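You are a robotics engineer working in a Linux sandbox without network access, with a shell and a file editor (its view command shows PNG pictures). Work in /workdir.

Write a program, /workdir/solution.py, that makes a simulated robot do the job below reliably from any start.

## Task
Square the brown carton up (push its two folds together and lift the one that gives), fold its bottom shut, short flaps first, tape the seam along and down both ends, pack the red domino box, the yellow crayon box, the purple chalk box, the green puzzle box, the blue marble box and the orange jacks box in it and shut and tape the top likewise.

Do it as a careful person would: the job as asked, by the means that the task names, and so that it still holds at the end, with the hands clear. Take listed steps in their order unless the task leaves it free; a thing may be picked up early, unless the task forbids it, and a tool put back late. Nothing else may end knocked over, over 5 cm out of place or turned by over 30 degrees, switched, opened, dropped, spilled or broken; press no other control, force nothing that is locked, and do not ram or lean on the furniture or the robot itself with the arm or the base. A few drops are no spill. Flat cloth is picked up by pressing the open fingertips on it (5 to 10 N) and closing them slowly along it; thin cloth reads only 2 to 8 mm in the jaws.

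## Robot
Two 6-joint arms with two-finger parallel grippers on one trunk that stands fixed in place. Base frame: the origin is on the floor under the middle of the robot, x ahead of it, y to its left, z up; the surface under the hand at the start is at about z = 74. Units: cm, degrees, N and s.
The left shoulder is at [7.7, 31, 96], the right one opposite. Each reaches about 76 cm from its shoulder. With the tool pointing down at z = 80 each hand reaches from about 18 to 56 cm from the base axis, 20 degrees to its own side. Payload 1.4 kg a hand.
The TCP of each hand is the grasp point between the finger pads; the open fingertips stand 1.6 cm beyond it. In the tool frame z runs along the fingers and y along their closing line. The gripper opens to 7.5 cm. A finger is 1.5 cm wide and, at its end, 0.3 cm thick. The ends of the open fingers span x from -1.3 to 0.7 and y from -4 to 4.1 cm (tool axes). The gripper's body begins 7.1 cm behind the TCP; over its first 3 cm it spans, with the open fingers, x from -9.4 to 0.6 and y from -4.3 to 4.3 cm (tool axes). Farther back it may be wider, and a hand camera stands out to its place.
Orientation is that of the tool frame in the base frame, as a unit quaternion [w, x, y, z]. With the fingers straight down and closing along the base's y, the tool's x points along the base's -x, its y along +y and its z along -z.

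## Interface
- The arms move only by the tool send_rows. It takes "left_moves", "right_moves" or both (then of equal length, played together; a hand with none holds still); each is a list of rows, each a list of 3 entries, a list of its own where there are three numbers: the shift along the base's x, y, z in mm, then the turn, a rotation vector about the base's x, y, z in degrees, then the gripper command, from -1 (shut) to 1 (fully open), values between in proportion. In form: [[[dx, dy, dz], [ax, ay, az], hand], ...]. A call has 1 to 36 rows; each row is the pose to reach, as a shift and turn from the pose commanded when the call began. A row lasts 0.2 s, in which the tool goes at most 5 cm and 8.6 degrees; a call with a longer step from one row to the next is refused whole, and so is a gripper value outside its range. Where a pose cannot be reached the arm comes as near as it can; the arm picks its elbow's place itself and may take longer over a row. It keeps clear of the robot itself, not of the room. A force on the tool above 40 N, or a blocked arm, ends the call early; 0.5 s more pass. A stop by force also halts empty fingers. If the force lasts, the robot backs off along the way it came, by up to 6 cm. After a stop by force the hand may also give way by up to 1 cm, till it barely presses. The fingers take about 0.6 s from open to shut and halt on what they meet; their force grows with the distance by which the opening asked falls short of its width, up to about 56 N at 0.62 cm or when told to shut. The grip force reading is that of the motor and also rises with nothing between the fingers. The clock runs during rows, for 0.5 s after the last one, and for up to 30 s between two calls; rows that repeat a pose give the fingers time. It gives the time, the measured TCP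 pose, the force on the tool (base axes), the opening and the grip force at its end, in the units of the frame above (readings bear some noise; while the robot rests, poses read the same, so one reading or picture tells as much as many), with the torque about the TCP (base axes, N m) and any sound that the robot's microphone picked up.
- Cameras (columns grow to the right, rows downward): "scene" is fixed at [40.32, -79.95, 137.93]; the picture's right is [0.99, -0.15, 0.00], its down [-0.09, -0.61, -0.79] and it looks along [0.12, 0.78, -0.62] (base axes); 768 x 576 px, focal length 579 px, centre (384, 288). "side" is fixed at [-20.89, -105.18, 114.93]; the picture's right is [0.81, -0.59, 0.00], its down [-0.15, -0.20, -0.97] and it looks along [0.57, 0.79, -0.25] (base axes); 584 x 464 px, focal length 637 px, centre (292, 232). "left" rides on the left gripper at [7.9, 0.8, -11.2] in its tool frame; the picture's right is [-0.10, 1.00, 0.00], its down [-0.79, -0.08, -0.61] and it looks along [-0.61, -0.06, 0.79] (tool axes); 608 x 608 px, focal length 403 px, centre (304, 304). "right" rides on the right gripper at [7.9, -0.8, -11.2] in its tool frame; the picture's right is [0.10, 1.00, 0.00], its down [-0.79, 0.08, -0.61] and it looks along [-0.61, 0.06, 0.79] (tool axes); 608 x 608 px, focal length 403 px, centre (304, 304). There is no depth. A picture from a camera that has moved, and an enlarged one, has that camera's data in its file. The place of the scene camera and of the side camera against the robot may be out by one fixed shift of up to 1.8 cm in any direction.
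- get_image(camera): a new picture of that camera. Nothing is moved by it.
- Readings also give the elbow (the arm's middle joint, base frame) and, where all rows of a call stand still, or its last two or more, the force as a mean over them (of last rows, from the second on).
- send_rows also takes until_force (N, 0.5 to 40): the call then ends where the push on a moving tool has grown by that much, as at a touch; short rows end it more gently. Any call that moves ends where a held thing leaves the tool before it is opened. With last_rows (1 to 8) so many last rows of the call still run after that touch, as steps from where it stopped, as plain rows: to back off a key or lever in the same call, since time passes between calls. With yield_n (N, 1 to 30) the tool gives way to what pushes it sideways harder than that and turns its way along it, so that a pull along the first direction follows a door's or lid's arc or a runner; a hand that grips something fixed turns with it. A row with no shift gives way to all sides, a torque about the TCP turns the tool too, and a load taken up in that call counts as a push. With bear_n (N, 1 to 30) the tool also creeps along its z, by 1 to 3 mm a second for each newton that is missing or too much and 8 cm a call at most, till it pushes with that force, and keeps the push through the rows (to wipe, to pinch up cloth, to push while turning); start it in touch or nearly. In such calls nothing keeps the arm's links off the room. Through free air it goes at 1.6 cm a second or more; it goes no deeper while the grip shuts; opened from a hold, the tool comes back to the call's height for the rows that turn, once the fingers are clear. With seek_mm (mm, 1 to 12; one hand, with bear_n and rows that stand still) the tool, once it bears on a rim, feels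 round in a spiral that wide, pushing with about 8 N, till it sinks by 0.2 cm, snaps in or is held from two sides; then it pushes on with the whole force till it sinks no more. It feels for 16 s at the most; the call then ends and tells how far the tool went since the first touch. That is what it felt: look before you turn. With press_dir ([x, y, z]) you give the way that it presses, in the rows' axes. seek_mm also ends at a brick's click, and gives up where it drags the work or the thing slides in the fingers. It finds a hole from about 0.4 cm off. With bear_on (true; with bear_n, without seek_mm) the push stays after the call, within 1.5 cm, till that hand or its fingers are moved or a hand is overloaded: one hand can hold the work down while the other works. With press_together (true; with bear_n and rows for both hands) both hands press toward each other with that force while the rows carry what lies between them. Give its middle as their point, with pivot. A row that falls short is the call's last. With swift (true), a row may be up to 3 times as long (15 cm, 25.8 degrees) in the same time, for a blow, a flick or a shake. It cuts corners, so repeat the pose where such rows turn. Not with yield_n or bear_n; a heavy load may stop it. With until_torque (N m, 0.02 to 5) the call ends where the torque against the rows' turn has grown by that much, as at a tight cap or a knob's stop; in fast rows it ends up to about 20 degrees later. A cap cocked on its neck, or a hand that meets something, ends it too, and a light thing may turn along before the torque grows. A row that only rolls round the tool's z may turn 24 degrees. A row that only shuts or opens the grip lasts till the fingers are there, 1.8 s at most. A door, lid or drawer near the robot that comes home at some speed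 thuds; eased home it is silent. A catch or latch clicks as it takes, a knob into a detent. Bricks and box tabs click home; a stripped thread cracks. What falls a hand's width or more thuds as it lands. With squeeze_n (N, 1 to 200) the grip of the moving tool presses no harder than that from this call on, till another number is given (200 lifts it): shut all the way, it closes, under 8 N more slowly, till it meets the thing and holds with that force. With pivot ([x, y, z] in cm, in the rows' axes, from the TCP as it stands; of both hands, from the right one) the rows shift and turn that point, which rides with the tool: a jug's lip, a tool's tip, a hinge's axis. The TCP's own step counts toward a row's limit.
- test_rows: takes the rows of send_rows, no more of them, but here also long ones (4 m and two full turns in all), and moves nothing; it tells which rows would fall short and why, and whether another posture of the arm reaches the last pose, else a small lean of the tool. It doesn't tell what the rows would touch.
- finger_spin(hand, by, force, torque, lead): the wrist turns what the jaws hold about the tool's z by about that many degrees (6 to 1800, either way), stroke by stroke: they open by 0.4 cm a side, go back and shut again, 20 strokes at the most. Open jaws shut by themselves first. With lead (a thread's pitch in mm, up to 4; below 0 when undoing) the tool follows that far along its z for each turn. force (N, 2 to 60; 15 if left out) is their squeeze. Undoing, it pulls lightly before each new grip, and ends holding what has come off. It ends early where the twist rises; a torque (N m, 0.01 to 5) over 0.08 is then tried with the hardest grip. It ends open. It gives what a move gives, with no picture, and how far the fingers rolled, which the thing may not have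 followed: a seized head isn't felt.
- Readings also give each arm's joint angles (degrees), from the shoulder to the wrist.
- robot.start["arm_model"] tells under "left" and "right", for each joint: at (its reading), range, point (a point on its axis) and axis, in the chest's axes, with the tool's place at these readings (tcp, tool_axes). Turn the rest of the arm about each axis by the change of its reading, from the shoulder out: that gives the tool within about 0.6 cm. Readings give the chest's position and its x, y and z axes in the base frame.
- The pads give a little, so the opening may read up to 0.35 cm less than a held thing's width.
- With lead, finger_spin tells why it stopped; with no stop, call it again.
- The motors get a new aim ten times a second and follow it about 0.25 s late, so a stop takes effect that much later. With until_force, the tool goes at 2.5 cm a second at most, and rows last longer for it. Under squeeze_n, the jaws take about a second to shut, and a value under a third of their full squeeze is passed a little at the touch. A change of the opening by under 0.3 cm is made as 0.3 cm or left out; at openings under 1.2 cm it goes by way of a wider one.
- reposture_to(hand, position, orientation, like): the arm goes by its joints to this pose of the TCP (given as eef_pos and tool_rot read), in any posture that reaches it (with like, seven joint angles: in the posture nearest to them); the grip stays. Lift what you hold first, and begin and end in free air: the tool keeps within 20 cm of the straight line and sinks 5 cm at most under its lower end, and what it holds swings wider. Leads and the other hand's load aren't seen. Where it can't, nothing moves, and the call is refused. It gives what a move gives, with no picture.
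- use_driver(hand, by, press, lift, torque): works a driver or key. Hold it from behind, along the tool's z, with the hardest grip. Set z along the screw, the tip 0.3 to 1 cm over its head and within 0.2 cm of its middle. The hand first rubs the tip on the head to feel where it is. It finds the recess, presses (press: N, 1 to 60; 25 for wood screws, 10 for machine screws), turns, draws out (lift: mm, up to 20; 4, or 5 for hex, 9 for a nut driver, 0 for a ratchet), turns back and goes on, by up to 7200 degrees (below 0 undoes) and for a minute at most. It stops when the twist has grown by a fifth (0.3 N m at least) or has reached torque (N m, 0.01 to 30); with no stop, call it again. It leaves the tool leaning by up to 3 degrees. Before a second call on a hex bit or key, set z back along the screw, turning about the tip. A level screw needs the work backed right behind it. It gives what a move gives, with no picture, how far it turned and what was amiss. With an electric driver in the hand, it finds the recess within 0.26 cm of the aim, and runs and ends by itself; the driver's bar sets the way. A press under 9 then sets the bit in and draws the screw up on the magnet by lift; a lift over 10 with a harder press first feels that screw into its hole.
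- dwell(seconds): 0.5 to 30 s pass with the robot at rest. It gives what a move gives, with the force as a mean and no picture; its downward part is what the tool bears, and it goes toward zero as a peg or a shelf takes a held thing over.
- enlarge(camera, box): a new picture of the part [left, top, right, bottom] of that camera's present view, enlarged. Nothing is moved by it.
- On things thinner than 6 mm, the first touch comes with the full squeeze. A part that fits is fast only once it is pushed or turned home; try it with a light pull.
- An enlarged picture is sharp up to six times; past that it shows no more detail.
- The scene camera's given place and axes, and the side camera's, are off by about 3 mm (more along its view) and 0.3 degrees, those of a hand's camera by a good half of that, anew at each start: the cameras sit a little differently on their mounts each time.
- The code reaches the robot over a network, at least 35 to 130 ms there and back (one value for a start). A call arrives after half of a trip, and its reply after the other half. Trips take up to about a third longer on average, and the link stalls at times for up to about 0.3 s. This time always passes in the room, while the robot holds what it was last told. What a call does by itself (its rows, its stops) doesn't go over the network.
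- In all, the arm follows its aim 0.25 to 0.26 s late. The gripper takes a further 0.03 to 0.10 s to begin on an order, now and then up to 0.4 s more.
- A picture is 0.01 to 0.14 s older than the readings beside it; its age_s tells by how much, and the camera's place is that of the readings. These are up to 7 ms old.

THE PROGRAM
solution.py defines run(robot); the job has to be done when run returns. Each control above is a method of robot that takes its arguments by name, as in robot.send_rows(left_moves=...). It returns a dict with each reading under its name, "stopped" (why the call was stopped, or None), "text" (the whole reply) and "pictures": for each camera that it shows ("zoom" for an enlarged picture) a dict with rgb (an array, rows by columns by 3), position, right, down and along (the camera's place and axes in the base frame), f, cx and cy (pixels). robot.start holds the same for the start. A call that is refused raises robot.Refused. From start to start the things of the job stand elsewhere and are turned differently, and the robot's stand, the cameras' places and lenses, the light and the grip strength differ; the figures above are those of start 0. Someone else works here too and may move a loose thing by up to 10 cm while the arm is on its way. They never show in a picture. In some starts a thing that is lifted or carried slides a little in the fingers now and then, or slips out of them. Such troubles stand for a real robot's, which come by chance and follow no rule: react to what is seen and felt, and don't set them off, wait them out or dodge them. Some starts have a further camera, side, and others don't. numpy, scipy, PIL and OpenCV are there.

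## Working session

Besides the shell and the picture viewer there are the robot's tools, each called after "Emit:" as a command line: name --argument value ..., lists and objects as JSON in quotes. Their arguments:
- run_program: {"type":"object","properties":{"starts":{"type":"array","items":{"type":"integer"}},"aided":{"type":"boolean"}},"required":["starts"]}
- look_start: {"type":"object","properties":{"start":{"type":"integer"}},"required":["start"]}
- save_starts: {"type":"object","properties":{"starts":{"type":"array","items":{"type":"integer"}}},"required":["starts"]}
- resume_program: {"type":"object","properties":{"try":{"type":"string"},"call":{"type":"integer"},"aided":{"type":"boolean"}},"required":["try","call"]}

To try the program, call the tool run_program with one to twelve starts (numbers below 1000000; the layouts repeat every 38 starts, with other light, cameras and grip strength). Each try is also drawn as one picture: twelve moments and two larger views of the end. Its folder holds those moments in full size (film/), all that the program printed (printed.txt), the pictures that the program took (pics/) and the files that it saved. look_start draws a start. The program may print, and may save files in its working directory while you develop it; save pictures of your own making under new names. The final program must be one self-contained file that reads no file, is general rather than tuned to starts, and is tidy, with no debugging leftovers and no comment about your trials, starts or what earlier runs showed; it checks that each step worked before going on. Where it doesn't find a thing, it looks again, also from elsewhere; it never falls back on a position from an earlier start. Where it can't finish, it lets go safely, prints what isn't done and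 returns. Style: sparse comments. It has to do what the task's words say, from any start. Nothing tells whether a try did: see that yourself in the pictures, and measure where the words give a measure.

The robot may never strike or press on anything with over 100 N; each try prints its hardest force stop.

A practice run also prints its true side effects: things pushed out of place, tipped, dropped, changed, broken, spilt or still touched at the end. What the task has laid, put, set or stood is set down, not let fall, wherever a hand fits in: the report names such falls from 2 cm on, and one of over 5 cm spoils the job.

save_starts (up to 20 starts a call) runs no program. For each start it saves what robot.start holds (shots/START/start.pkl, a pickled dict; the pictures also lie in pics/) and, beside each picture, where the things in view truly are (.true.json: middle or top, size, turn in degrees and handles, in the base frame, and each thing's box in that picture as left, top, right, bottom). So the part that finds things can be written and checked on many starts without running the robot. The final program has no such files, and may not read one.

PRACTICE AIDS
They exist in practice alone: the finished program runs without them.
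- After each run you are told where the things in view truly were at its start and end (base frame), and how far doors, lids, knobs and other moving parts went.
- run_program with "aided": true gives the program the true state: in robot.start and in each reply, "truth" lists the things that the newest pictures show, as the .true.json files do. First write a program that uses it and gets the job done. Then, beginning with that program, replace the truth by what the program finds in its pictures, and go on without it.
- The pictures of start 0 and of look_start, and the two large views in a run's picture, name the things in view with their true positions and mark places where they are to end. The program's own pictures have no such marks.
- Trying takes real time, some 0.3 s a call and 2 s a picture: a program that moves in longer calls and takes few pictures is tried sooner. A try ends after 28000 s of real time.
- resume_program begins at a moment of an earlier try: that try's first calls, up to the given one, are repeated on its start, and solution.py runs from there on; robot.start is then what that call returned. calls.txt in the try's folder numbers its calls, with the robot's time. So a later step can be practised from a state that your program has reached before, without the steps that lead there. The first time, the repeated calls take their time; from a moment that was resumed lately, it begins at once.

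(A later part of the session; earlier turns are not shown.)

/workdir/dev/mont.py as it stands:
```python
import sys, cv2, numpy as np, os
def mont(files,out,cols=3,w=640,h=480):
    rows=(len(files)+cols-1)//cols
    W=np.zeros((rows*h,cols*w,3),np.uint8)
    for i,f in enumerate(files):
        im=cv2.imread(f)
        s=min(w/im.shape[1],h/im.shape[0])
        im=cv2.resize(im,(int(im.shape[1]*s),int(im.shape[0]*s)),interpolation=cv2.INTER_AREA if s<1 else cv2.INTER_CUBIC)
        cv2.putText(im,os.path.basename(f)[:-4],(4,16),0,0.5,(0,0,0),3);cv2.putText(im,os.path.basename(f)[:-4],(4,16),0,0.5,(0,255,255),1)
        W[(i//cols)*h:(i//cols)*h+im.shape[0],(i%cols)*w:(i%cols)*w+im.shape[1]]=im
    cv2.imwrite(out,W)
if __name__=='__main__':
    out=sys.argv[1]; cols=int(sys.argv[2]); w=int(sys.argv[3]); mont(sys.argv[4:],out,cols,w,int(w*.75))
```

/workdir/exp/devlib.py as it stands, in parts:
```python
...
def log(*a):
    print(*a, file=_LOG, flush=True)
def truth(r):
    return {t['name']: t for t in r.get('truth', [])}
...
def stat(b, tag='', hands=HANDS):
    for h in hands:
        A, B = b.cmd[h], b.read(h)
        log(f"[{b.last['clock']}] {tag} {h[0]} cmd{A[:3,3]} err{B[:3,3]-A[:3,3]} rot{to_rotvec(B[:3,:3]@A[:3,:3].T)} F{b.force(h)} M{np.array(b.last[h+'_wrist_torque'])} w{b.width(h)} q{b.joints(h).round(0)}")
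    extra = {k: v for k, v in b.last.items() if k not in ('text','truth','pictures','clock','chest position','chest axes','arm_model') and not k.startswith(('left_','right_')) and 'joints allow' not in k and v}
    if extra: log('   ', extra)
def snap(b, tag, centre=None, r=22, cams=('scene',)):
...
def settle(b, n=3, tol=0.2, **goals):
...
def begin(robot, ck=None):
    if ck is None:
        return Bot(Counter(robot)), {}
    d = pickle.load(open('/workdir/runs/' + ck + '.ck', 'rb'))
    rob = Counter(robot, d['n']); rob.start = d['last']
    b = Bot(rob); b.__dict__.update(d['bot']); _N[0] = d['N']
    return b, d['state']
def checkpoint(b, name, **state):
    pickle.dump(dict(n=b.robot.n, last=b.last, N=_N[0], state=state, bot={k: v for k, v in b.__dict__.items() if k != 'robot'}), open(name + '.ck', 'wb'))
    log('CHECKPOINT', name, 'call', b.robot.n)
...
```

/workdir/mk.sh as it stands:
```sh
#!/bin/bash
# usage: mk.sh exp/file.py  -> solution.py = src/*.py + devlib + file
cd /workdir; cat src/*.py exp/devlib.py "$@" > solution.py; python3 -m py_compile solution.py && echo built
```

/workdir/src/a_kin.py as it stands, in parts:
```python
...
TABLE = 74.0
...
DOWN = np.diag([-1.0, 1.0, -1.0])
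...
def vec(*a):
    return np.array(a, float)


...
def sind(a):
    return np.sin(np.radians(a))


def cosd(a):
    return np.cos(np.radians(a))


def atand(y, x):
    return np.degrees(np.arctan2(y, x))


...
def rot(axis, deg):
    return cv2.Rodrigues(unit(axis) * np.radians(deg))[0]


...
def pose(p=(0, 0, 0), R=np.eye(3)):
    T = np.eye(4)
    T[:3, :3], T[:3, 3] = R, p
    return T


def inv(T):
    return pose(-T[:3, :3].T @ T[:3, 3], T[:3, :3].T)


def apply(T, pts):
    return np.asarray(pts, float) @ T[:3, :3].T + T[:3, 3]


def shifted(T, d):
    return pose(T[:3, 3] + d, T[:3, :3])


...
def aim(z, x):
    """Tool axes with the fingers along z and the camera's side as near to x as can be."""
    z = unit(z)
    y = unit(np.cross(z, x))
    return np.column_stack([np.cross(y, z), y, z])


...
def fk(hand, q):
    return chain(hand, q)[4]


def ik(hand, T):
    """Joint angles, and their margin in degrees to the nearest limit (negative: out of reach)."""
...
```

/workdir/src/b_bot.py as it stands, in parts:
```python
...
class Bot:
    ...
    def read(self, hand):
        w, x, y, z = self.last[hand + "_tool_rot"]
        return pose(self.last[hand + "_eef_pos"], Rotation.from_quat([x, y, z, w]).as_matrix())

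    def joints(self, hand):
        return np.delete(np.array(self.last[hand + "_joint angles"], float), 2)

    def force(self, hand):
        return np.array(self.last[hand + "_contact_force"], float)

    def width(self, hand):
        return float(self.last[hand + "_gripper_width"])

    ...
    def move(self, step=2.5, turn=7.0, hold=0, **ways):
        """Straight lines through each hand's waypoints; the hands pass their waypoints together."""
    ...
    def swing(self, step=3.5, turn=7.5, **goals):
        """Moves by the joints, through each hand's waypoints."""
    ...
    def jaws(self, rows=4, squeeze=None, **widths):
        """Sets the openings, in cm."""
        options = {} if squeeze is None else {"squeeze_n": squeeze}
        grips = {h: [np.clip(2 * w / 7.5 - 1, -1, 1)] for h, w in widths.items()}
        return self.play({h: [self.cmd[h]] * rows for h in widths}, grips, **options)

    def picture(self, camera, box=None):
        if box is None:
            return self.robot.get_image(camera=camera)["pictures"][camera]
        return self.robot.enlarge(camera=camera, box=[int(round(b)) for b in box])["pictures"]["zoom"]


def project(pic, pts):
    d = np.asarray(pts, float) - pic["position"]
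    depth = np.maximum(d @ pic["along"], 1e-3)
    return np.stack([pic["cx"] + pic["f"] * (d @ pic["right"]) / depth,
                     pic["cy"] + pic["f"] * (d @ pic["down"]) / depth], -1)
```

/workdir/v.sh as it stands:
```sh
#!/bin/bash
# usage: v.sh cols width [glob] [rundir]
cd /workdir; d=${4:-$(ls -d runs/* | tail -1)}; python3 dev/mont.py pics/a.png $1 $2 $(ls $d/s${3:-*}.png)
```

Emit:
run_program --starts '[8]' --aided true

```text
start 8: the program ran to its end; ended at 24 s after 18 calls; force stops 0; side effects: post gun is still touched; picture: runs/014_start8/film.png
truly, at the start (base frame, cm): brown carton middle [43.2, -19.4, 74.2], turned -92.0 degrees; red domino box middle [41.5, 15.8, 75.7], turned -13.0 degrees; brown carton inside top [39.2, -19.3, 81.8], turned -92.0 degrees; yellow crayon box middle [42.1, 4.5, 75.1], turned 111.0 degrees; purple chalk box middle [69.0, 16.5, 75.3], turned -173.0 degrees; green puzzle box middle [57.2, 28.9, 75.8], turned 40.0 degrees; blue marble box middle [37.2, 27.4, 75.8], turned -57.0 degrees; orange jacks box middle [59.5, 2.6, 75.5], turned -144.0 degrees; brown carton left bottom flap middle [35.3, -15.7, 74.8], turned to 0.0 degrees (shut 90.0, open 0.0); brown carton front bottom flap middle [34.8, -19.1, 74.2], turned to 0.0 degrees (shut 90.0, open 0.0); brown carton left wall middle [43.3, -15.9, 74.8], turned to 2.0 degrees (shut 90.0, open 0.0); brown carton back bottom flap middle [34.3, -34.1, 75.1], turned to 0.0 degrees (shut 90.0, open 0.0); brown carton back wall middle [42.7, -34.4, 75.1], turned to 178.0 degrees (shut 90.0, open 0.0); brown carton left top flap middle [51.3, -16.2, 74.8], turned to 0.0 degrees (shut 90.0, open 0.0); brown carton front top flap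 middle [51.6, -19.7, 74.2], turned to 0.0 degrees (shut 90.0, open 0.0); brown carton right bottom flap middle [34.6, -37.7, 74.4], turned to -0.0 degrees (shut 90.0, open 0.0)
truly, at the end (base frame, cm): red domino box middle [41.5, 15.8, 75.7], turned -13.0 degrees; brown carton inside top [39.2, -19.3, 81.8], turned -92.0 degrees; yellow crayon box middle [42.1, 4.5, 75.1], turned 111.0 degrees; purple chalk box middle [69.0, 16.5, 75.3], turned -173.0 degrees; green puzzle box middle [57.2, 28.9, 75.8], turned 40.0 degrees; blue marble box middle [37.2, 27.4, 75.8], turned -57.0 degrees; orange jacks box middle [59.5, 2.6, 75.5], turned -144.0 degrees; red tape gun middle [52.3, -56.5, 82.8], turned -11.0 degrees; brown carton right wall middle [42.6, -37.9, 74.4], turned to 2.0 degrees (shut 90.0, open 0.0); brown carton right top flap middle [50.6, -38.2, 74.4], turned to -0.0 degrees (shut 90.0, open 0.0); brown carton right bottom flap middle [34.6, -37.7, 74.4], turned to -0.0 degrees (shut 90.0, open 0.0); brown carton back wall middle [42.7, -34.4, 75.1], turned to 178.0 degrees (shut 90.0, open 0.0); brown carton back top flap middle [51.1, -34.7, 75.1], turned to 0.0 degrees (shut 90.0, open 0.0); brown carton back bottom flap middle [34.3, -34.1, 75.1], turned to 0.0 degrees (shut 90.0, open 0.0); pink gift tray middle [50.0, 62.8, 76.5], turned -90.0 degrees; brown carton front bottom flap middle [34.8, -19.1, 74.2], turned to 0.0 degrees (shut 90.0, open 0.0)
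truly, parts that move: brown carton left bottom flap turns from 90 (shut) to 0 (open) degrees: 0 at the start, 0 to 0 on the way, 0 at the end; brown carton front bottom flap turns from 90 (shut) to 0 (open) degrees: 0 at the start, 0 to 0 on the way, 0 at the end; brown carton left wall turns from 90 (shut) to 0 (open) degrees: 2 at the start, 2 to 2 on the way, 2 at the end; brown carton back bottom flap turns from 90 (shut) to 0 (open) degrees: 0 at the start, 0 to 0 on the way, 0 at the end; brown carton back wall turns from 90 (shut) to 0 (open) degrees: 178 at the start, 178 to 178 on the way, 178 at the end; brown carton left top flap turns from 90 (shut) to 0 (open) degrees: 0 at the start, 0 to 0 on the way, 0 at the end; brown carton front top flap turns from 90 (shut) to 0 (open) degrees: 0 at the start, 0 to 0 on the way, 0 at the end; brown carton right bottom flap turns from 90 (shut) to 0 (open) degrees: -0 at the start, -0 to -0 on the way, -0 at the end
```

```bash
cd /workdir && cut -c1-400 runs/014_start8/log.txt && ./v.sh 3 500
```

```text
  GUN {'name': 'red tape gun', 'centre': [53.3, -58.1, 76.9], 'size': [30.7, 12.5, 5.8], 'yaw': -13.0, 'tilt': 0, 'foot_top_z': [74.0, 79.8], 'handles': [[43.8, -57.8, 76.9]]}
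  !! REACH right 3 4 [ 45.79 -57.51  82.74] [-33.  78.  14.  88.  90. -20.] -2.4
  !! REACH right 1 2 [ 47.97 -59.66  83.33] [-34.  78.  14.  88.  90. -22.] -19.2
  !! STOP right hand out of reach, approached as far as the arm can: row 1 (row 1: joint 4 at its end (1 is at the shoulder); short by 1.6 cm and 1.0 degrees)
  !! REACH right 0 1 [ 47.98 -58.92  83.3 ] [-33.  78.  14.  88.  90. -20.] -18.4
  !! STOP right hand out of reach, approached as far as the arm can: row 1 (row 1: joint 4 at its end (1 is at the shoulder); short by 2.1 cm and 2.0 degrees)
  !! REACH right 0 1 [ 47.98 -58.92  83.3 ] [-33.  78.  14.  88.  90. -20.] -18.4
  !! STOP right hand out of reach, approached as far as the arm can: row 1 (row 1: joint 4 at its end (1 is at the shoulder); short by 2.2 cm and 1.0 degrees)
  TRUE pre - rtf=-0.0 rw=2.0 btf=0.0 bw=178.0 rbf=-0.0 bbf=0.0 ftf=0.0
  !! REACH right 0 5 [ 46.4  -57.31  81.59] [-32.  73.  26.  79.  90. -19.] -0.5
[10.8] grip r cmd[ 46.4  -57.31  75.99] err[ 0.12 -0.6   0.4 ] rot[-0.13 -0.1  -0.  ] F[ 4.3 -0.7  3. ] M[-0.01  0.2  -0.05] w2.18 q[-33.  76.  33.  70.  90. -20.]
  !! REACH right 6 7 [ 46.4  -57.31  85.99] [-32.  74.  14.  91.  90. -19.] -6.6
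  !! STOP right hand out of reach, approached as far as the arm can: row 6 (row 6: joint 4 at its end (1 is at the shoulder); short by 0.5 cm and 0.0 degrees)
[12.6] lift r cmd[ 45.51 -57.19  82.72] err[0. 0. 0.] rot[0. 0. 0.] F[-3.2  1.  -2.1] M[-0.03  0.29 -0.04] w2.18 q[-33.  76.  17.  88.  90. -20.]
    {'right hand out of reach, approached as far as the arm can': 'row 6 (row 6: joint 4 at its end (1 is at the shoulder); short by 0.5 cm and 0.0 degrees)'}
  GUN {'name': 'red tape gun', 'centre': [52.4, -56.5, 83.0], 'size': [30.7, 12.5, 5.8], 'yaw': -11.0, 'tilt': 2, 'foot_top_z': [79.4, 86.6], 'handles': [[42.9, -56.4, 83.3]]}
  TRUE lift - rw=2.0 rtf=-0.0 rbf=-0.0 bw=178.0 btf=0.0 bbf=0.0 fbf=0.0
  GUN {'name': 'red tape gun', 'centre': [52.3, -56.5, 82.8], 'size': [30.7, 12.5, 5.8], 'yaw': -11.0, 'tilt': 3, 'foot_top_z': [79.1, 86.5], 'handles': [[42.8, -56.4, 83.2]]}
CHECKPOINT lifted call 18
```

View /workdir/pics/a.png

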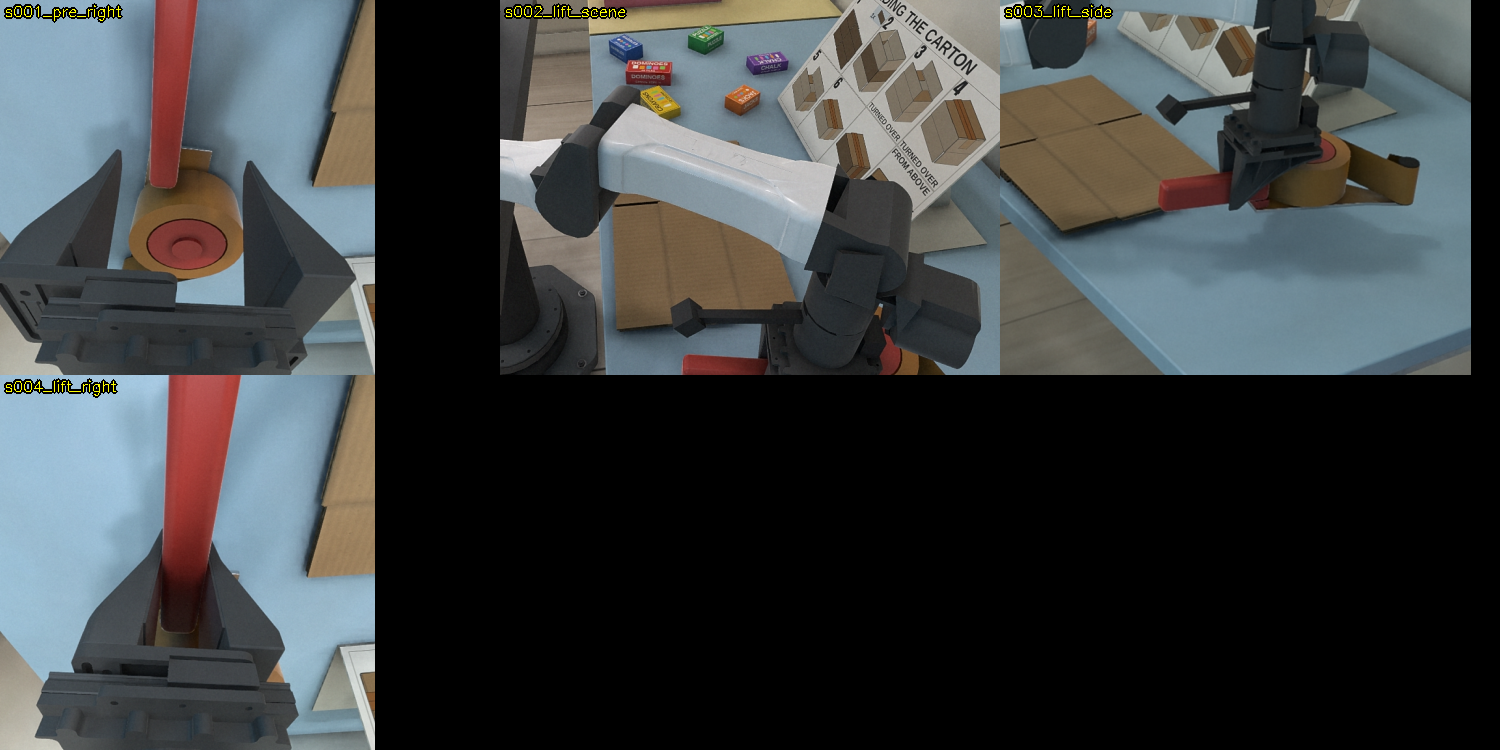

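```bash
cd /workdir && cat >> exp/devlib.py <<'EOF'
def gun(b, cam='right'):
    r=b.robot.get_image(camera=cam); g=truth(r).get('red tape gun')
    log('  GUN',g and (g['centre'],g['yaw'],g['tilt'],g['handles'],g['foot_top_z']), [k for k in truth(r) if 'tape' in k and k!='red tape gun']); return g
EOF
cat > exp/e7.py <<'EOF'
ROLLER=vec(15.0,-5.8,2.9)
def run(robot):
    b,s=begin(robot,'014_start8/lifted')
    b.move(right=pose((44,-56,81),b.cmd['right'][:3,:3]))
    b.move(right=pose((44,-57,81),rot(Z,-120)@DOWN))
    b.move(right=pose((44,-57,76),rot(Z,-120)@DOWN),step=1); b.jaws(right=7.5)
    b.move(right=pose((42,-55,86),rot(Z,-120)@DOWN))
    g=gun(b); G=pose((*g['centre'][:2],TABLE),rot(Z,g['yaw']))
    hold=pose((-4.5,-1.9,2.1),aim(-Z*cosd(15)+X*sind(15),X))
    log(ik('right',G@hold))
    b.swing(right=shifted(G@hold,Z*6)); settle(b,right=shifted(G@hold,Z*6)); snap(b,'pre',cams=('right',))
    b.move(right=shifted(b.cmd['right'],-Z*6),step=1.5); settle(b,right=G@hold); b.jaws(right=0,rows=6); stat(b,'grip',['right'])
    g=gun(b); G=pose((*g['centre'][:2],TABLE),rot(Z,g['yaw'])); hold=inv(G)@b.read('right'); log(hold)
    b.move(right=shifted(b.cmd['right'],Z*6),step=1.5); gun(b)
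    snap(b,'lift',b.read('right')[:3,3],r=20,cams=('side','right'))
    def tool(p,phi,s=Y):
        a=-Z*cosd(phi)+s*sind(phi); c=np.cross(s,Z)*-1
        R=np.column_stack([a,np.cross(c,a),c]); return pose(p-R@ROLLER,R)@hold
    T=tool(vec(52,-72,82),0); log(ik('right',T))
    b.swing(right=[pose((45,-55,95),b.cmd['right'][:3,:3]@rot(X,0)) if 0 else fk('right',b.joints('right')+vec(0,-25,15,10,0,0)),T]); stat(b,'up',['right']); gun(b)
    snap(b,'up',vec(50,-68,85),r=20,cams=('side','right'))
    checkpoint(b,'up',hold=hold)
EOF
./mk.sh exp/e7.py
```

```text
built
```

Emit:
resume_program --try "014_start8" --call 18 --aided true

```text
start 8: the program ran to its end; ended at 56 s after 26 calls; force stops 0; side effects: post gun is still touched; picture: runs/015_start8/film.png
truly, at the start (base frame, cm): brown carton middle [43.2, -19.4, 74.2], turned -92.0 degrees; red domino box middle [41.5, 15.8, 75.7], turned -13.0 degrees; brown carton inside top [39.2, -19.3, 81.8], turned -92.0 degrees; yellow crayon box middle [42.1, 4.5, 75.1], turned 111.0 degrees; purple chalk box middle [69.0, 16.5, 75.3], turned -173.0 degrees; green puzzle box middle [57.2, 28.9, 75.8], turned 40.0 degrees; blue marble box middle [37.2, 27.4, 75.8], turned -57.0 degrees; orange jacks box middle [59.5, 2.6, 75.5], turned -144.0 degrees; brown carton left bottom flap middle [35.3, -15.7, 74.8], turned to 0.0 degrees (shut 90.0, open 0.0); brown carton front bottom flap middle [34.8, -19.1, 74.2], turned to 0.0 degrees (shut 90.0, open 0.0); brown carton left wall middle [43.3, -15.9, 74.8], turned to 2.0 degrees (shut 90.0, open 0.0); brown carton back bottom flap middle [34.3, -34.1, 75.1], turned to 0.0 degrees (shut 90.0, open 0.0); brown carton back wall middle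 [42.7, -34.4, 75.1], turned to 178.0 degrees (shut 90.0, open 0.0); brown carton left top flap middle [51.3, -16.2, 74.8], turned to 0.0 degrees (shut 90.0, open 0.0); brown carton front top flap middle [51.6, -19.7, 74.2], turned to 0.0 degrees (shut 90.0, open 0.0); brown carton right bottom flap middle [34.6, -37.7, 74.4], turned to -0.0 degrees (shut 90.0, open 0.0)
truly, at the end (base frame, cm): red domino box middle [41.5, 15.8, 75.7], turned -13.0 degrees; brown carton inside top [39.2, -19.3, 81.8], turned -92.0 degrees; yellow crayon box middle [42.1, 4.5, 75.1], turned 111.0 degrees; purple chalk box middle [69.0, 16.5, 75.3], turned -173.0 degrees; green puzzle box middle [57.2, 28.9, 75.8], turned 40.0 degrees; blue marble box middle [37.2, 27.4, 75.8], turned -57.0 degrees; orange jacks box middle [59.5, 2.6, 75.5], turned -144.0 degrees; red tape gun middle [51.3, -76.8, 93.3], turned 125.0 degrees; pink gift tray middle [50.0, 62.8, 76.5], turned -90.0 degrees; brown carton right top flap middle [50.6, -38.2, 74.4], turned to -0.0 degrees (shut 90.0, open 0.0)
truly, parts that move: brown carton left bottom flap turns from 90 (shut) to 0 (open) degrees: 0 at the start, 0 to 0 on the way, 0 at the end; brown carton front bottom flap turns from 90 (shut) to 0 (open) degrees: 0 at the start, 0 to 0 on the way, 0 at the end; brown carton left wall turns from 90 (shut) to 0 (open) degrees: 2 at the start, 2 to 2 on the way, 2 at the end; brown carton back bottom flap turns from 90 (shut) to 0 (open) degrees: 0 at the start, 0 to 0 on the way, 0 at the end; brown carton back wall turns from 90 (shut) to 0 (open) degrees: 178 at the start, 178 to 178 on the way, 178 at the end; brown carton left top flap turns from 90 (shut) to 0 (open) degrees: 0 at the start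, 0 to 0 on the way, 0 at the end; brown carton front top flap turns from 90 (shut) to 0 (open) degrees: 0 at the start, 0 to 0 on the way, 0 at the end; brown carton right bottom flap turns from 90 (shut) to 0 (open) degrees: -0 at the start, -0 to -0 on the way, -0 at the end
```

```bash
cd /workdir && cut -c1-300 runs/015_start8/log.txt && ./v.sh 3 500
```

```text
  GUN ([42.6, -62.6, 76.9], -118.0, 0, [[45.4, -53.5, 76.9]], [74.0, 79.8]) []
(array([-26.18,  55.83,  77.38,  47.27, 104.99, -88.12]), np.float64(29.8841534100131))
  TRUE pre - rw=2.0 rtf=-0.0 rbf=-0.0 bw=178.0 btf=0.0 bbf=0.0 ftf=0.0
[48.6] grip r cmd[ 42.06 -56.72  74.64] err[ 0.92 -0.99  1.22] rot[-1.36 -1.23  0.52] F[-0.2  0.4  0.1] M[-0.25 -0.03  0.02] w2.18 q[-26.  56.  78.  46. 105. -88.]
  GUN ([42.6, -62.8, 76.9], -117.0, 0, [[45.2, -53.6, 76.9]], [74.0, 79.8]) []
[[ 0.96 -0.02  0.26 -4.71]
 [-0.02 -1.    0.   -1.97]
 [ 0.26 -0.01 -0.96  1.86]
 [ 0.    0.    0.    1.  ]]
  GUN ([41.1, -60.7, 78.2], -117.0, 8, [[43.8, -51.6, 79.1]], [73.4, 82.9]) []
  TRUE lift - rw=2.0 rbf=-0.0 rtf=-0.0 bw=178.0 bbf=0.0 btf=0.0 fbf=0.0 ftf=0.0
(array([-54.98,  57.85,  38.06,  19.43,  37.88, -19.44]), np.float64(4.5334308816033655))
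[55.8] up r cmd[ 53.04 -75.83 101.71] err[-0.29  0.07 -2.88] rot[ 3.78  4.24 -2.28] F[-6.6 10.2 -5.3] M[ 0.07  0.01 -0.07] w2.18 q[-55.  60.  37.  24.  41. -19.]
  GUN ([51.2, -76.9, 93.2], 129.0, 86, [[51.9, -76.1, 102.6]], [77.2, 109.2]) []
  TRUE up - rtf=-0.0
CHECKPOINT up call 44
```

View /workdir/pics/a.png

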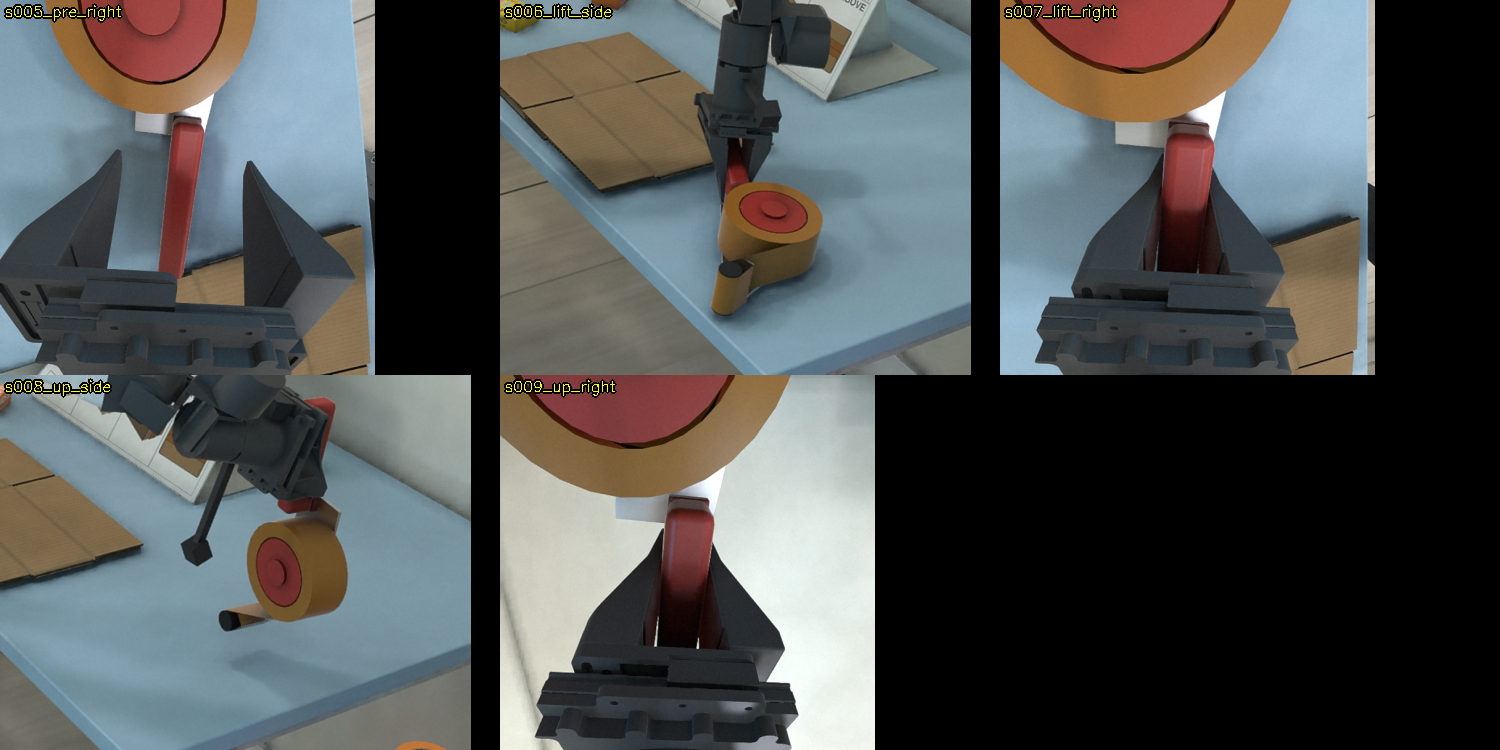

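```bash
cd /workdir && cat > exp/e8.py <<'EOF'
ROLLER=vec(15.0,-5.8,2.9)
def run(robot):
    b,st=begin(robot,'015_start8/up'); hold=st['hold']
    s=vec(cosd(60),sind(60),0); p0=vec(43,-70,75.25)
    def tool(d,z,phi):
        a=-Z*cosd(phi)+s*sind(phi); c=-np.cross(s,Z)
        R=np.column_stack([a,np.cross(c,a),c]); return pose(p0+s*d+Z*z-R@ROLLER,R)@hold
    def rep(tag):
        G=b.read('right')@inv(hold); r=apply(G,ROLLER)-p0
        log(f"[{b.last['clock']}] {tag} roller d {r@s:.1f} z {r[2]:.2f} phi {atand(G[:3,0]@s,-G[2,0]):.0f} F{b.force('right')} M{b.last['right_wrist_torque']} w{b.width('right')}", {k:v for k,v in b.last.items() if 'sound' in k or 'heard' in k}); gun(b)
    b.move(right=tool(0,6,20)); settle(b,right=tool(0,4,20)); rep('above')
    off=b.cmd['right']@inv(b.read('right'))
    Rb=b.cmd['right'][:3,:3]@b.read('right')[:3,:3].T; db=b.cmd['right'][:3,3]-b.read('right')[:3,3]
    def go(d,z,phi,**k):
        T=tool(d,z,phi); b.move(right=pose(T[:3,3]+db,Rb@T[:3,:3]),**k)
    for z in (2,1,0,-1,-2,-3): go(0,z,20,step=.7); rep(f'z{z}')
    V=lambda tag,d: snap(b,tag,p0+s*d+Z*4,r=12,cams=('side',))
    V('down',0)
    go(0,-3,0,step=1,turn=3); rep('phi0')
    for d in (4,8,12,16): go(d,-3,-10,step=1,turn=3); rep(f'd{d}')
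    V('run',8); snap(b,'run',cams=('scene',))
    checkpoint(b,'run',hold=hold,Rb=Rb,db=db)
    for phi in (20,40,55,65,75): go(16,-2.5,phi,step=1.5,turn=4); rep(f'phi{phi}'); phi>50 and V(f'p{phi}',12)
    go(19,8,60,step=1); rep('up'); V('up',12)
    log(b.last['text'])
EOF
./mk.sh exp/e8.py
```

```text
built
```

Emit:
resume_program --try "015_start8" --call 44 --aided true

```text
start 8: the program ran to its end; ended at 91 s after 47 calls; force stops 0; side effects: post gun is still touched; picture: runs/016_start8/film.png
truly, at the start (base frame, cm): brown carton middle [43.2, -19.4, 74.2], turned -92.0 degrees; red domino box middle [41.5, 15.8, 75.7], turned -13.0 degrees; brown carton inside top [39.2, -19.3, 81.8], turned -92.0 degrees; yellow crayon box middle [42.1, 4.5, 75.1], turned 111.0 degrees; purple chalk box middle [69.0, 16.5, 75.3], turned -173.0 degrees; green puzzle box middle [57.2, 28.9, 75.8], turned 40.0 degrees; blue marble box middle [37.2, 27.4, 75.8], turned -57.0 degrees; orange jacks box middle [59.5, 2.6, 75.5], turned -144.0 degrees; brown carton left bottom flap middle [35.3, -15.7, 74.8], turned to 0.0 degrees (shut 90.0, open 0.0); brown carton front bottom flap middle [34.8, -19.1, 74.2], turned to 0.0 degrees (shut 90.0, open 0.0); brown carton left wall middle [43.3, -15.9, 74.8], turned to 2.0 degrees (shut 90.0, open 0.0); brown carton back bottom flap middle [34.3, -34.1, 75.1], turned to 0.0 degrees (shut 90.0, open 0.0); brown carton back wall middle [42.7, -34.4, 75.1], turned to 178.0 degrees (shut 90.0, open 0.0); brown carton left top flap middle [51.3, -16.2, 74.8], turned to 0.0 degrees (shut 90.0, open 0.0); brown carton front top flap middle [51.6, -19.7, 74.2], turned to 0.0 degrees (shut 90.0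, open 0.0); brown carton right bottom flap middle [34.6, -37.7, 74.4], turned to -0.0 degrees (shut 90.0, open 0.0)
truly, at the end (base frame, cm): red domino box middle [41.5, 15.8, 75.7], turned -13.0 degrees; brown carton inside top [39.2, -19.3, 81.8], turned -92.0 degrees; yellow crayon box middle [42.1, 4.5, 75.1], turned 111.0 degrees; purple chalk box middle [69.0, 16.5, 75.3], turned -173.0 degrees; green puzzle box middle [57.2, 28.9, 75.8], turned 40.0 degrees; blue marble box middle [37.2, 27.4, 75.8], turned -57.0 degrees; orange jacks box middle [59.5, 2.6, 75.5], turned -144.0 degrees; red tape gun middle [43.6, -66.9, 86.4], turned 64.0 degrees; brown carton right wall middle [42.6, -37.9, 74.4], turned to 2.0 degrees (shut 90.0, open 0.0); brown carton right top flap middle [50.6, -38.2, 74.4], turned to -0.0 degrees (shut 90.0, open 0.0); brown carton right bottom flap middle [34.6, -37.7, 74.4], turned to -0.0 degrees (shut 90.0, open 0.0); pink gift tray middle [50.0, 62.8, 76.5], turned -90.0 degrees; brown carton back wall middle [42.7, -34.4, 75.1], turned to 178.0 degrees (shut 90.0, open 0.0); brown carton back top flap middle [51.1, -34.7, 75.1], turned to 0.0 degrees (shut 90.0, open 0.0); brown carton back bottom flap middle [34.3, -34.1, 75.1], turned to 0.0 degrees (shut 90.0, open 0.0)
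truly, parts that move: brown carton left bottom flap turns from 90 (shut) to 0 (open) degrees: 0 at the start, 0 to 0 on the way, 0 at the end; brown carton front bottom flap turns from 90 (shut) to 0 (open) degrees: 0 at the start, 0 to 0 on the way, 0 at the end; brown carton left wall turns from 90 (shut) to 0 (open) degrees: 2 at the start, 2 to 2 on the way, 2 at the end; brown carton back bottom flap turns from 90 (shut) to 0 (open) degrees: 0 at the start, 0 to 0 on the way, 0 at the end; brown carton back wall turns from 90 (shut) to 0 (open) degrees: 178 at the start, 178 to 178 on the way, 178 at the end; brown carton left top flap turns from 90 (shut) to 0 (open) degrees: 0 at the start, 0 to 0 on the way, 0 at the end; brown carton front top flap turns from 90 (shut) to 0 (open) degrees: 0 at the start, 0 to 0 on the way, 0 at the end; brown carton right bottom flap turns from 90 (shut) to 0 (open) degrees: -0 at the start, -0 to -0 on the way, -0 at the end
```

```bash
cd /workdir && cut -c1-200 runs/016_start8/log.txt | head -60 && ./v.sh 4 480
```

```text
[60.6] above roller d -0.1 z 4.71 phi 20 F[ 4.5 -7.8 -4.9] M[0.03, -0.02, -0.08] w2.18 {}
  GUN ([37.9, -78.7, 90.9], 60.0, 90, [[37.0, -80.2, 100.2]], [74.3, 107.5]) []
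[62.2] z2 roller d 0.1 z 3.01 phi 20 F[ 2.  -3.1 -3.7] M[0.07, -0.01, -0.06] w2.18 {}
  GUN ([37.5, -78.0, 89.3], 62.0, 90, [[36.7, -79.5, 98.7]], [72.7, 105.9]) []
[63.4] z1 roller d -0.2 z 3.16 phi 19 F[ 1.3 -2.1 -1.6] M[0.09, 0.03, -0.06] w2.18 {}
  GUN ([37.6, -78.3, 89.7], 60.0, 90, [[36.7, -79.7, 99.0]], [73.1, 106.2]) []
[64.5] z0 roller d -0.3 z 2.54 phi 19 F[ 1.2 -0.2 -2.5] M[0.08, 0.01, -0.05] w2.18 {}
  GUN ([37.6, -78.3, 89.0], 59.0, 91, [[36.7, -79.6, 98.4]], [72.4, 105.6]) []
[65.6] z-1 roller d -0.2 z 1.42 phi 19 F[ 0.6 -0.6 -1.3] M[0.12, -0.03, -0.02] w2.18 {}
  GUN ([37.5, -78.2, 87.9], 59.0, 91, [[36.7, -79.5, 97.3]], [71.4, 104.5]) []
[66.8] z-2 roller d -0.2 z 0.55 phi 19 F[ 0.2 -0.7 -1.6] M[0.09, -0.02, -0.02] w2.18 {}
  GUN ([37.5, -78.1, 87.1], 59.0, 91, [[36.6, -79.4, 96.5]], [70.5, 103.7]) []
[67.9] z-3 roller d -0.4 z 0.24 phi 18 F[ 0.5 -0.3 -0.2] M[0.18, 0.04, -0.05] w2.18 {}
  GUN ([37.6, -78.3, 86.9], 56.0, 92, [[36.7, -79.5, 96.3]], [70.3, 103.6]) []
  TRUE down - rw=2.0
[70.3] phi0 roller d 0.6 z 0.15 phi 1 F[ 2.7 -4.4 -0.3] M[0.49, -0.04, 0.01] w2.18 {}
  GUN ([40.5, -74.4, 89.3], -3.0, 93, [[40.8, -72.9, 98.7]], [73.7, 104.9]) []
[72.6] d4 roller d 2.9 z -0.03 phi -12 F[ 3.1 -5.  -2.1] M[0.16, -0.03, 0.02] w2.18 {}
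  GUN ([43.1, -69.4, 90.1], -107.0, 92, [[44.4, -66.0, 98.9]], [73.7, 106.5]) []
[74.2] d8 roller d 6.2 z -0.09 phi -14 F[ 3.7 -3.9 -1.6] M[0.12, 0.12, 0.03] w2.18 {}
  GUN ([45.0, -66.4, 90.2], -110.0, 92, [[46.5, -62.9, 98.9]], [73.7, 106.6]) []
[75.7] d12 roller d 10.0 z -0.17 phi -14 F[ 4.4 -2.7 -1.7] M[0.06, 0.15, 0.05] w2.18 {}
  GUN ([47.0, -62.9, 90.2], -111.0, 92, [[48.6, -59.3, 98.8]], [73.7, 106.7]) []
[77.3] d16 roller d 14.1 z -0.20 phi -15 F[ 4.2 -4.  -2.4] M[0.06, 0.07, 0.06] w2.18 {}
  GUN ([49.1, -59.4, 90.2], -111.0, 91, [[50.7, -55.7, 98.8]], [73.7, 106.7]) []
  TRUE run - rtf=-0.0 rw=2.0 btf=0.0 bw=178.0 rbf=-0.0 bbf=0.0
  TRUE run - rtf=-0.0 rw=2.0 btf=0.0 bw=178.0 rbf=-0.0 bbf=0.0 ftf=0.0
CHECKPOINT run call 75
[80.1] phi20 roller d 14.8 z 0.03 phi 16 F[-2.9  3.6 -0.3] M[0.17, -0.01, -0.04] w2.18 {}
  GUN ([45.1, -64.4, 87.3], 56.0, 92, [[44.3, -65.3, 96.7]], [70.7, 103.9]) []
[81.8] phi40 roller d 15.4 z 0.19 phi 37 F[-1.5  4.   1.5] M[0.31, -0.13, -0.05] w2.18 {}
  GUN ([43.7, -67.3, 83.2], 59.0, 91, [[41.3, -71.1, 91.6]], [67.2, 99.1]) []
[83.3] phi55 roller d 15.3 z 2.70 phi 50 F[-3.4  3.4  6.8] M[0.38, 0.26, 0.08] w2.18 {}
  GUN ([43.7, -69.4, 82.7], 57.0, 96, [[40.1, -74.5, 89.8]], [68.0, 97.4]) []
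  TRUE p55 - rw=2.0 rtf=-0.0 rbf=-0.0 bw=178.0 btf=0.0 bbf=0.0
[84.8] phi65 roller d 14.8 z 4.80 phi 61 F[-3.8  3.3 10. ] M[0.69, 0.2, 0.17] w2.18 {}
  GUN ([43.5, -70.8, 82.1], 58.0, 97, [[39.3, -77.0, 88.0]], [69.1, 95.2]) []
  TRUE p65 - rw=2.0 rtf=-0.0 rbf=-0.0 bw=178.0 btf=0.0 bbf=0.0
[86.4] phi75 roller d 13.9 z 6.81 phi 70 F[-4.2  3.1 13.6] M[0.83, 0.35, 0.29] w2.18 {}
  GUN ([43.3, -71.9, 81.8], 60.0, 97, [[39.0, -78.9, 86.5]], [70.5, 93.1]) []
  TRUE p75 - rw=2.0 rtf=-0.0 rbf=-0.0 bw=178.0 btf=0.0 bbf=0.0
[90.6] up roller d 18.2 z 8.28 phi 57 F[ 1.7 -5.2 -7.1] M[-0.23, 0.0, 0.03] w2.18 {}
  GUN ([43.6, -66.9, 86.5], 64.0, 87, [[40.7, -73.2, 93.0]], [72.7, 100.2]) []
  TRUE up - rw=2.0 rtf=-0.0 rbf=-0.0 bw=178.0 btf=0.0 bbf=0.0
clock: 90.6
left_eef_pos: [27.31, 44.78, 100.36]
left_tool_rot: [-0.003, -0.003, 1.0, 0.003]
left_contact_force: [0.1, -0.3, 0.6]
left_wrist_torque: [-0.02, 0.01, 0.02]
left_gripper_width: 7.5
left_grasp_force: 0.0
left_joint angles: [-29.7, 5.6, 0.0, 93.4, 81.1, 90.5, -29.3]
left_elbow: [9.99, 32.29, 122.32]
right_eef_pos: [43.45, -70.6, 91.24]
right_tool_rot: [0.626, 0.451, 0.591, 0.236]
right_contact_force: [1.7, -5.2, -7.1]
right_wrist_torque: [-0.23, 0.0, 0.03]
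right_gripper_width: 2.18
right_grasp_force: 56.2
right_joint angles: [-62.3, 43.9, 0.0, 107.5, -52.9, 44.8, 51.9]
```

View /workdir/pics/a.png

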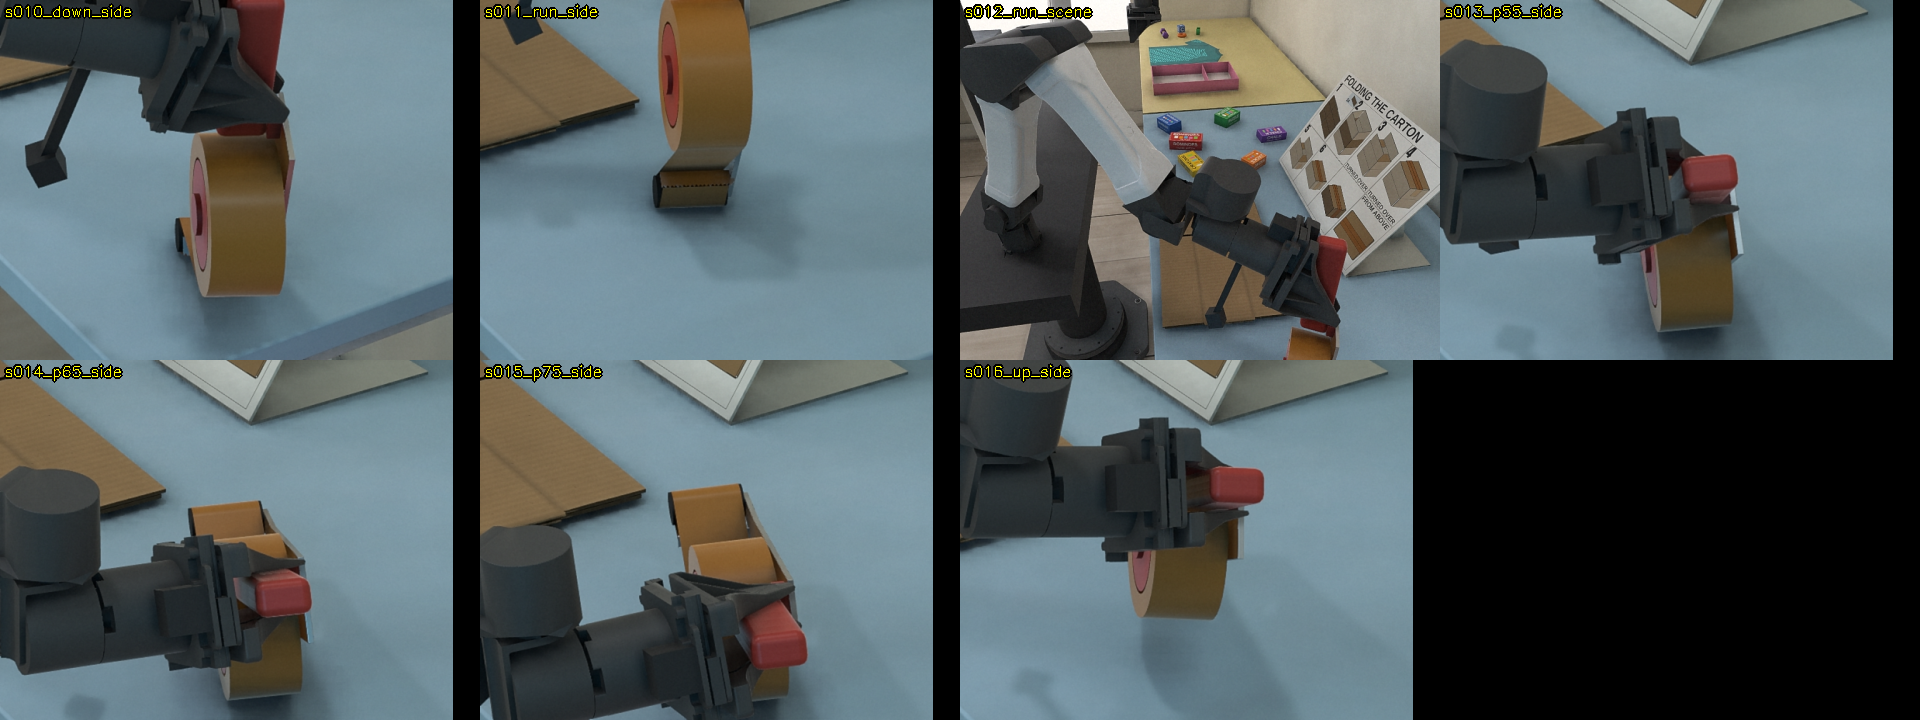

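```bash
cd /workdir && cat > exp/e9.py <<'EOF'
ROLLER=vec(15.0,-5.8,2.9)
def run(robot):
    b,st=begin(robot,'015_start8/up'); hold=st['hold']
    def tool(p,phi,s):
        a=-Z*cosd(phi)+s*sind(phi); c=-np.cross(s,Z)
        R=np.column_stack([a,np.cross(c,a),c]); return pose(p-R@ROLLER,R)@hold
    def look(tag,cam,r=5):
        p=b.picture(cam); G=b.read('right')@inv(hold); c=apply(G,ROLLER+vec(-2,1,0)); uv=project(p,c); s=p['f']*r/((c-p['position'])@p['along'])
        z=b.picture(cam,[max(uv[0]-s,0),max(uv[1]-s,0),min(uv[0]+s,p['rgb'].shape[1]),min(uv[1]+s,p['rgb'].shape[0])]); _N[0]+=1
        cv2.imwrite(f's{_N[0]:03d}_{tag}_{cam}.png',z['rgb'][...,::-1])
    s=vec(cosd(125),sind(125),0)
    b.swing(right=tool(vec(48,-25,92),0,s)); look('a','side',6)
    cam=pose((7.9,.8,-11.2),np.eye(3))
    b.swing(right=tool(vec(50,-10,92),0,vec(cosd(110),sind(110),0)))
    look('b','side',6)
    b.swing(right=tool(vec(48,-15,95),0,vec(cosd(75),sind(75),0)))
    look('c','side',6); look('c','scene',6)
    b.swing(left=pose((38,8,92),aim(vec(.5,-.8,-.3),-Z))); snap(b,'l',cams=('left',)); look('c','left',6)
    b.swing(right=tool(vec(48,-15,95),-50,vec(cosd(75),sind(75),0))); look('d','left',6); look('d','side',6)
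EOF
./mk.sh exp/e9.py
```

```text
built
```

Emit:
resume_program --try "015_start8" --call 44 --aided true

```text
start 8: the program ran to its end; ended at 71 s after 20 calls; force stops 0; side effects: post gun is still touched; picture: runs/017_start8/film.png
truly, at the start (base frame, cm): brown carton middle [43.2, -19.4, 74.2], turned -92.0 degrees; red domino box middle [41.5, 15.8, 75.7], turned -13.0 degrees; brown carton inside top [39.2, -19.3, 81.8], turned -92.0 degrees; yellow crayon box middle [42.1, 4.5, 75.1], turned 111.0 degrees; purple chalk box middle [69.0, 16.5, 75.3], turned -173.0 degrees; green puzzle box middle [57.2, 28.9, 75.8], turned 40.0 degrees; blue marble box middle [37.2, 27.4, 75.8], turned -57.0 degrees; orange jacks box middle [59.5, 2.6, 75.5], turned -144.0 degrees; brown carton left bottom flap middle [35.3, -15.7, 74.8], turned to 0.0 degrees (shut 90.0, open 0.0); brown carton front bottom flap middle [34.8, -19.1, 74.2], turned to 0.0 degrees (shut 90.0, open 0.0); brown carton left wall middle [43.3, -15.9, 74.8], turned to 2.0 degrees (shut 90.0, open 0.0); brown carton back bottom flap middle [34.3, -34.1, 75.1], turned to 0.0 degrees (shut 90.0, open 0.0); brown carton back wall middle [42.7, -34.4, 75.1], turned to 178.0 degrees (shut 90.0, open 0.0); brown carton left top flap middle [51.3, -16.2, 74.8], turned to 0.0 degrees (shut 90.0, open 0.0); brown carton front top flap middle [51.6, -19.7, 74.2], turned to 0.0 degrees (shut 90.0, open 0.0); brown carton right bottom flap middle [34.6, -37.7, 74.4], turned to -0.0 degrees (shut 90.0, open 0.0)
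truly, at the end (base frame, cm): red domino box middle [41.5, 15.8, 75.7], turned -13.0 degrees; brown carton inside top [39.2, -19.3, 81.8], turned -92.0 degrees; yellow crayon box middle [42.1, 4.5, 75.1], turned 111.0 degrees; purple chalk box middle [69.0, 16.5, 75.3], turned -173.0 degrees; green puzzle box middle [57.2, 28.9, 75.8], turned 40.0 degrees; blue marble box middle [37.2, 27.4, 75.8], turned -57.0 degrees; orange jacks box middle [59.5, 2.6, 75.5], turned -144.0 degrees; red tape gun middle [50.6, -7.1, 107.0], turned -103.0 degrees; brown carton left bottom flap middle [35.3, -15.7, 74.8], turned to 0.0 degrees (shut 90.0, open 0.0); brown carton left wall middle [43.3, -15.9, 74.8], turned to 2.0 degrees (shut 90.0, open 0.0); brown carton left top flap middle [51.3, -16.2, 74.8], turned to 0.0 degrees (shut 90.0, open 0.0); brown carton front bottom flap middle [34.8, -19.1, 74.2], turned to 0.0 degrees (shut 90.0, open 0.0); brown carton front top flap middle [51.6, -19.7, 74.2], turned to 0.0 degrees (shut 90.0, open 0.0); leaflet middle [77.1, -17.5, 87.3], turned -89.0 degrees
truly, parts that move: brown carton left bottom flap turns from 90 (shut) to 0 (open) degrees: 0 at the start, 0 to 0 on the way, 0 at the end; brown carton front bottom flap turns from 90 (shut) to 0 (open) degrees: 0 at the start, 0 to 0 on the way, 0 at the end; brown carton left wall turns from 90 (shut) to 0 (open) degrees: 2 at the start, 2 to 2 on the way, 2 at the end; brown carton back bottom flap turns from 90 (shut) to 0 (open) degrees: 0 at the start, 0 to 0 on the way, 0 at the end; brown carton back wall turns from 90 (shut) to 0 (open) degrees: 178 at the start, 178 to 178 on the way, 178 at the end; brown carton left top flap turns from 90 (shut) to 0 (open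) degrees: 0 at the start, 0 to 0 on the way, 0 at the end; brown carton front top flap turns from 90 (shut) to 0 (open) degrees: 0 at the start, 0 to 0 on the way, 0 at the end; brown carton right bottom flap turns from 90 (shut) to 0 (open) degrees: -0 at the start, -0 to -0 on the way, -0 at the end
```

```bash
cd /workdir && cut -c1-200 runs/017_start8/log.txt | head -20 && ./v.sh 4 480
```

```text
  TRUE l [43.2, -19.4, 74.2] yaw -92.0 tilt 0 lbf=0.0 lw=2.0 ltf=0.0 fbf=0.0 ftf=0.0 btf=0.0 bw=178.0
```

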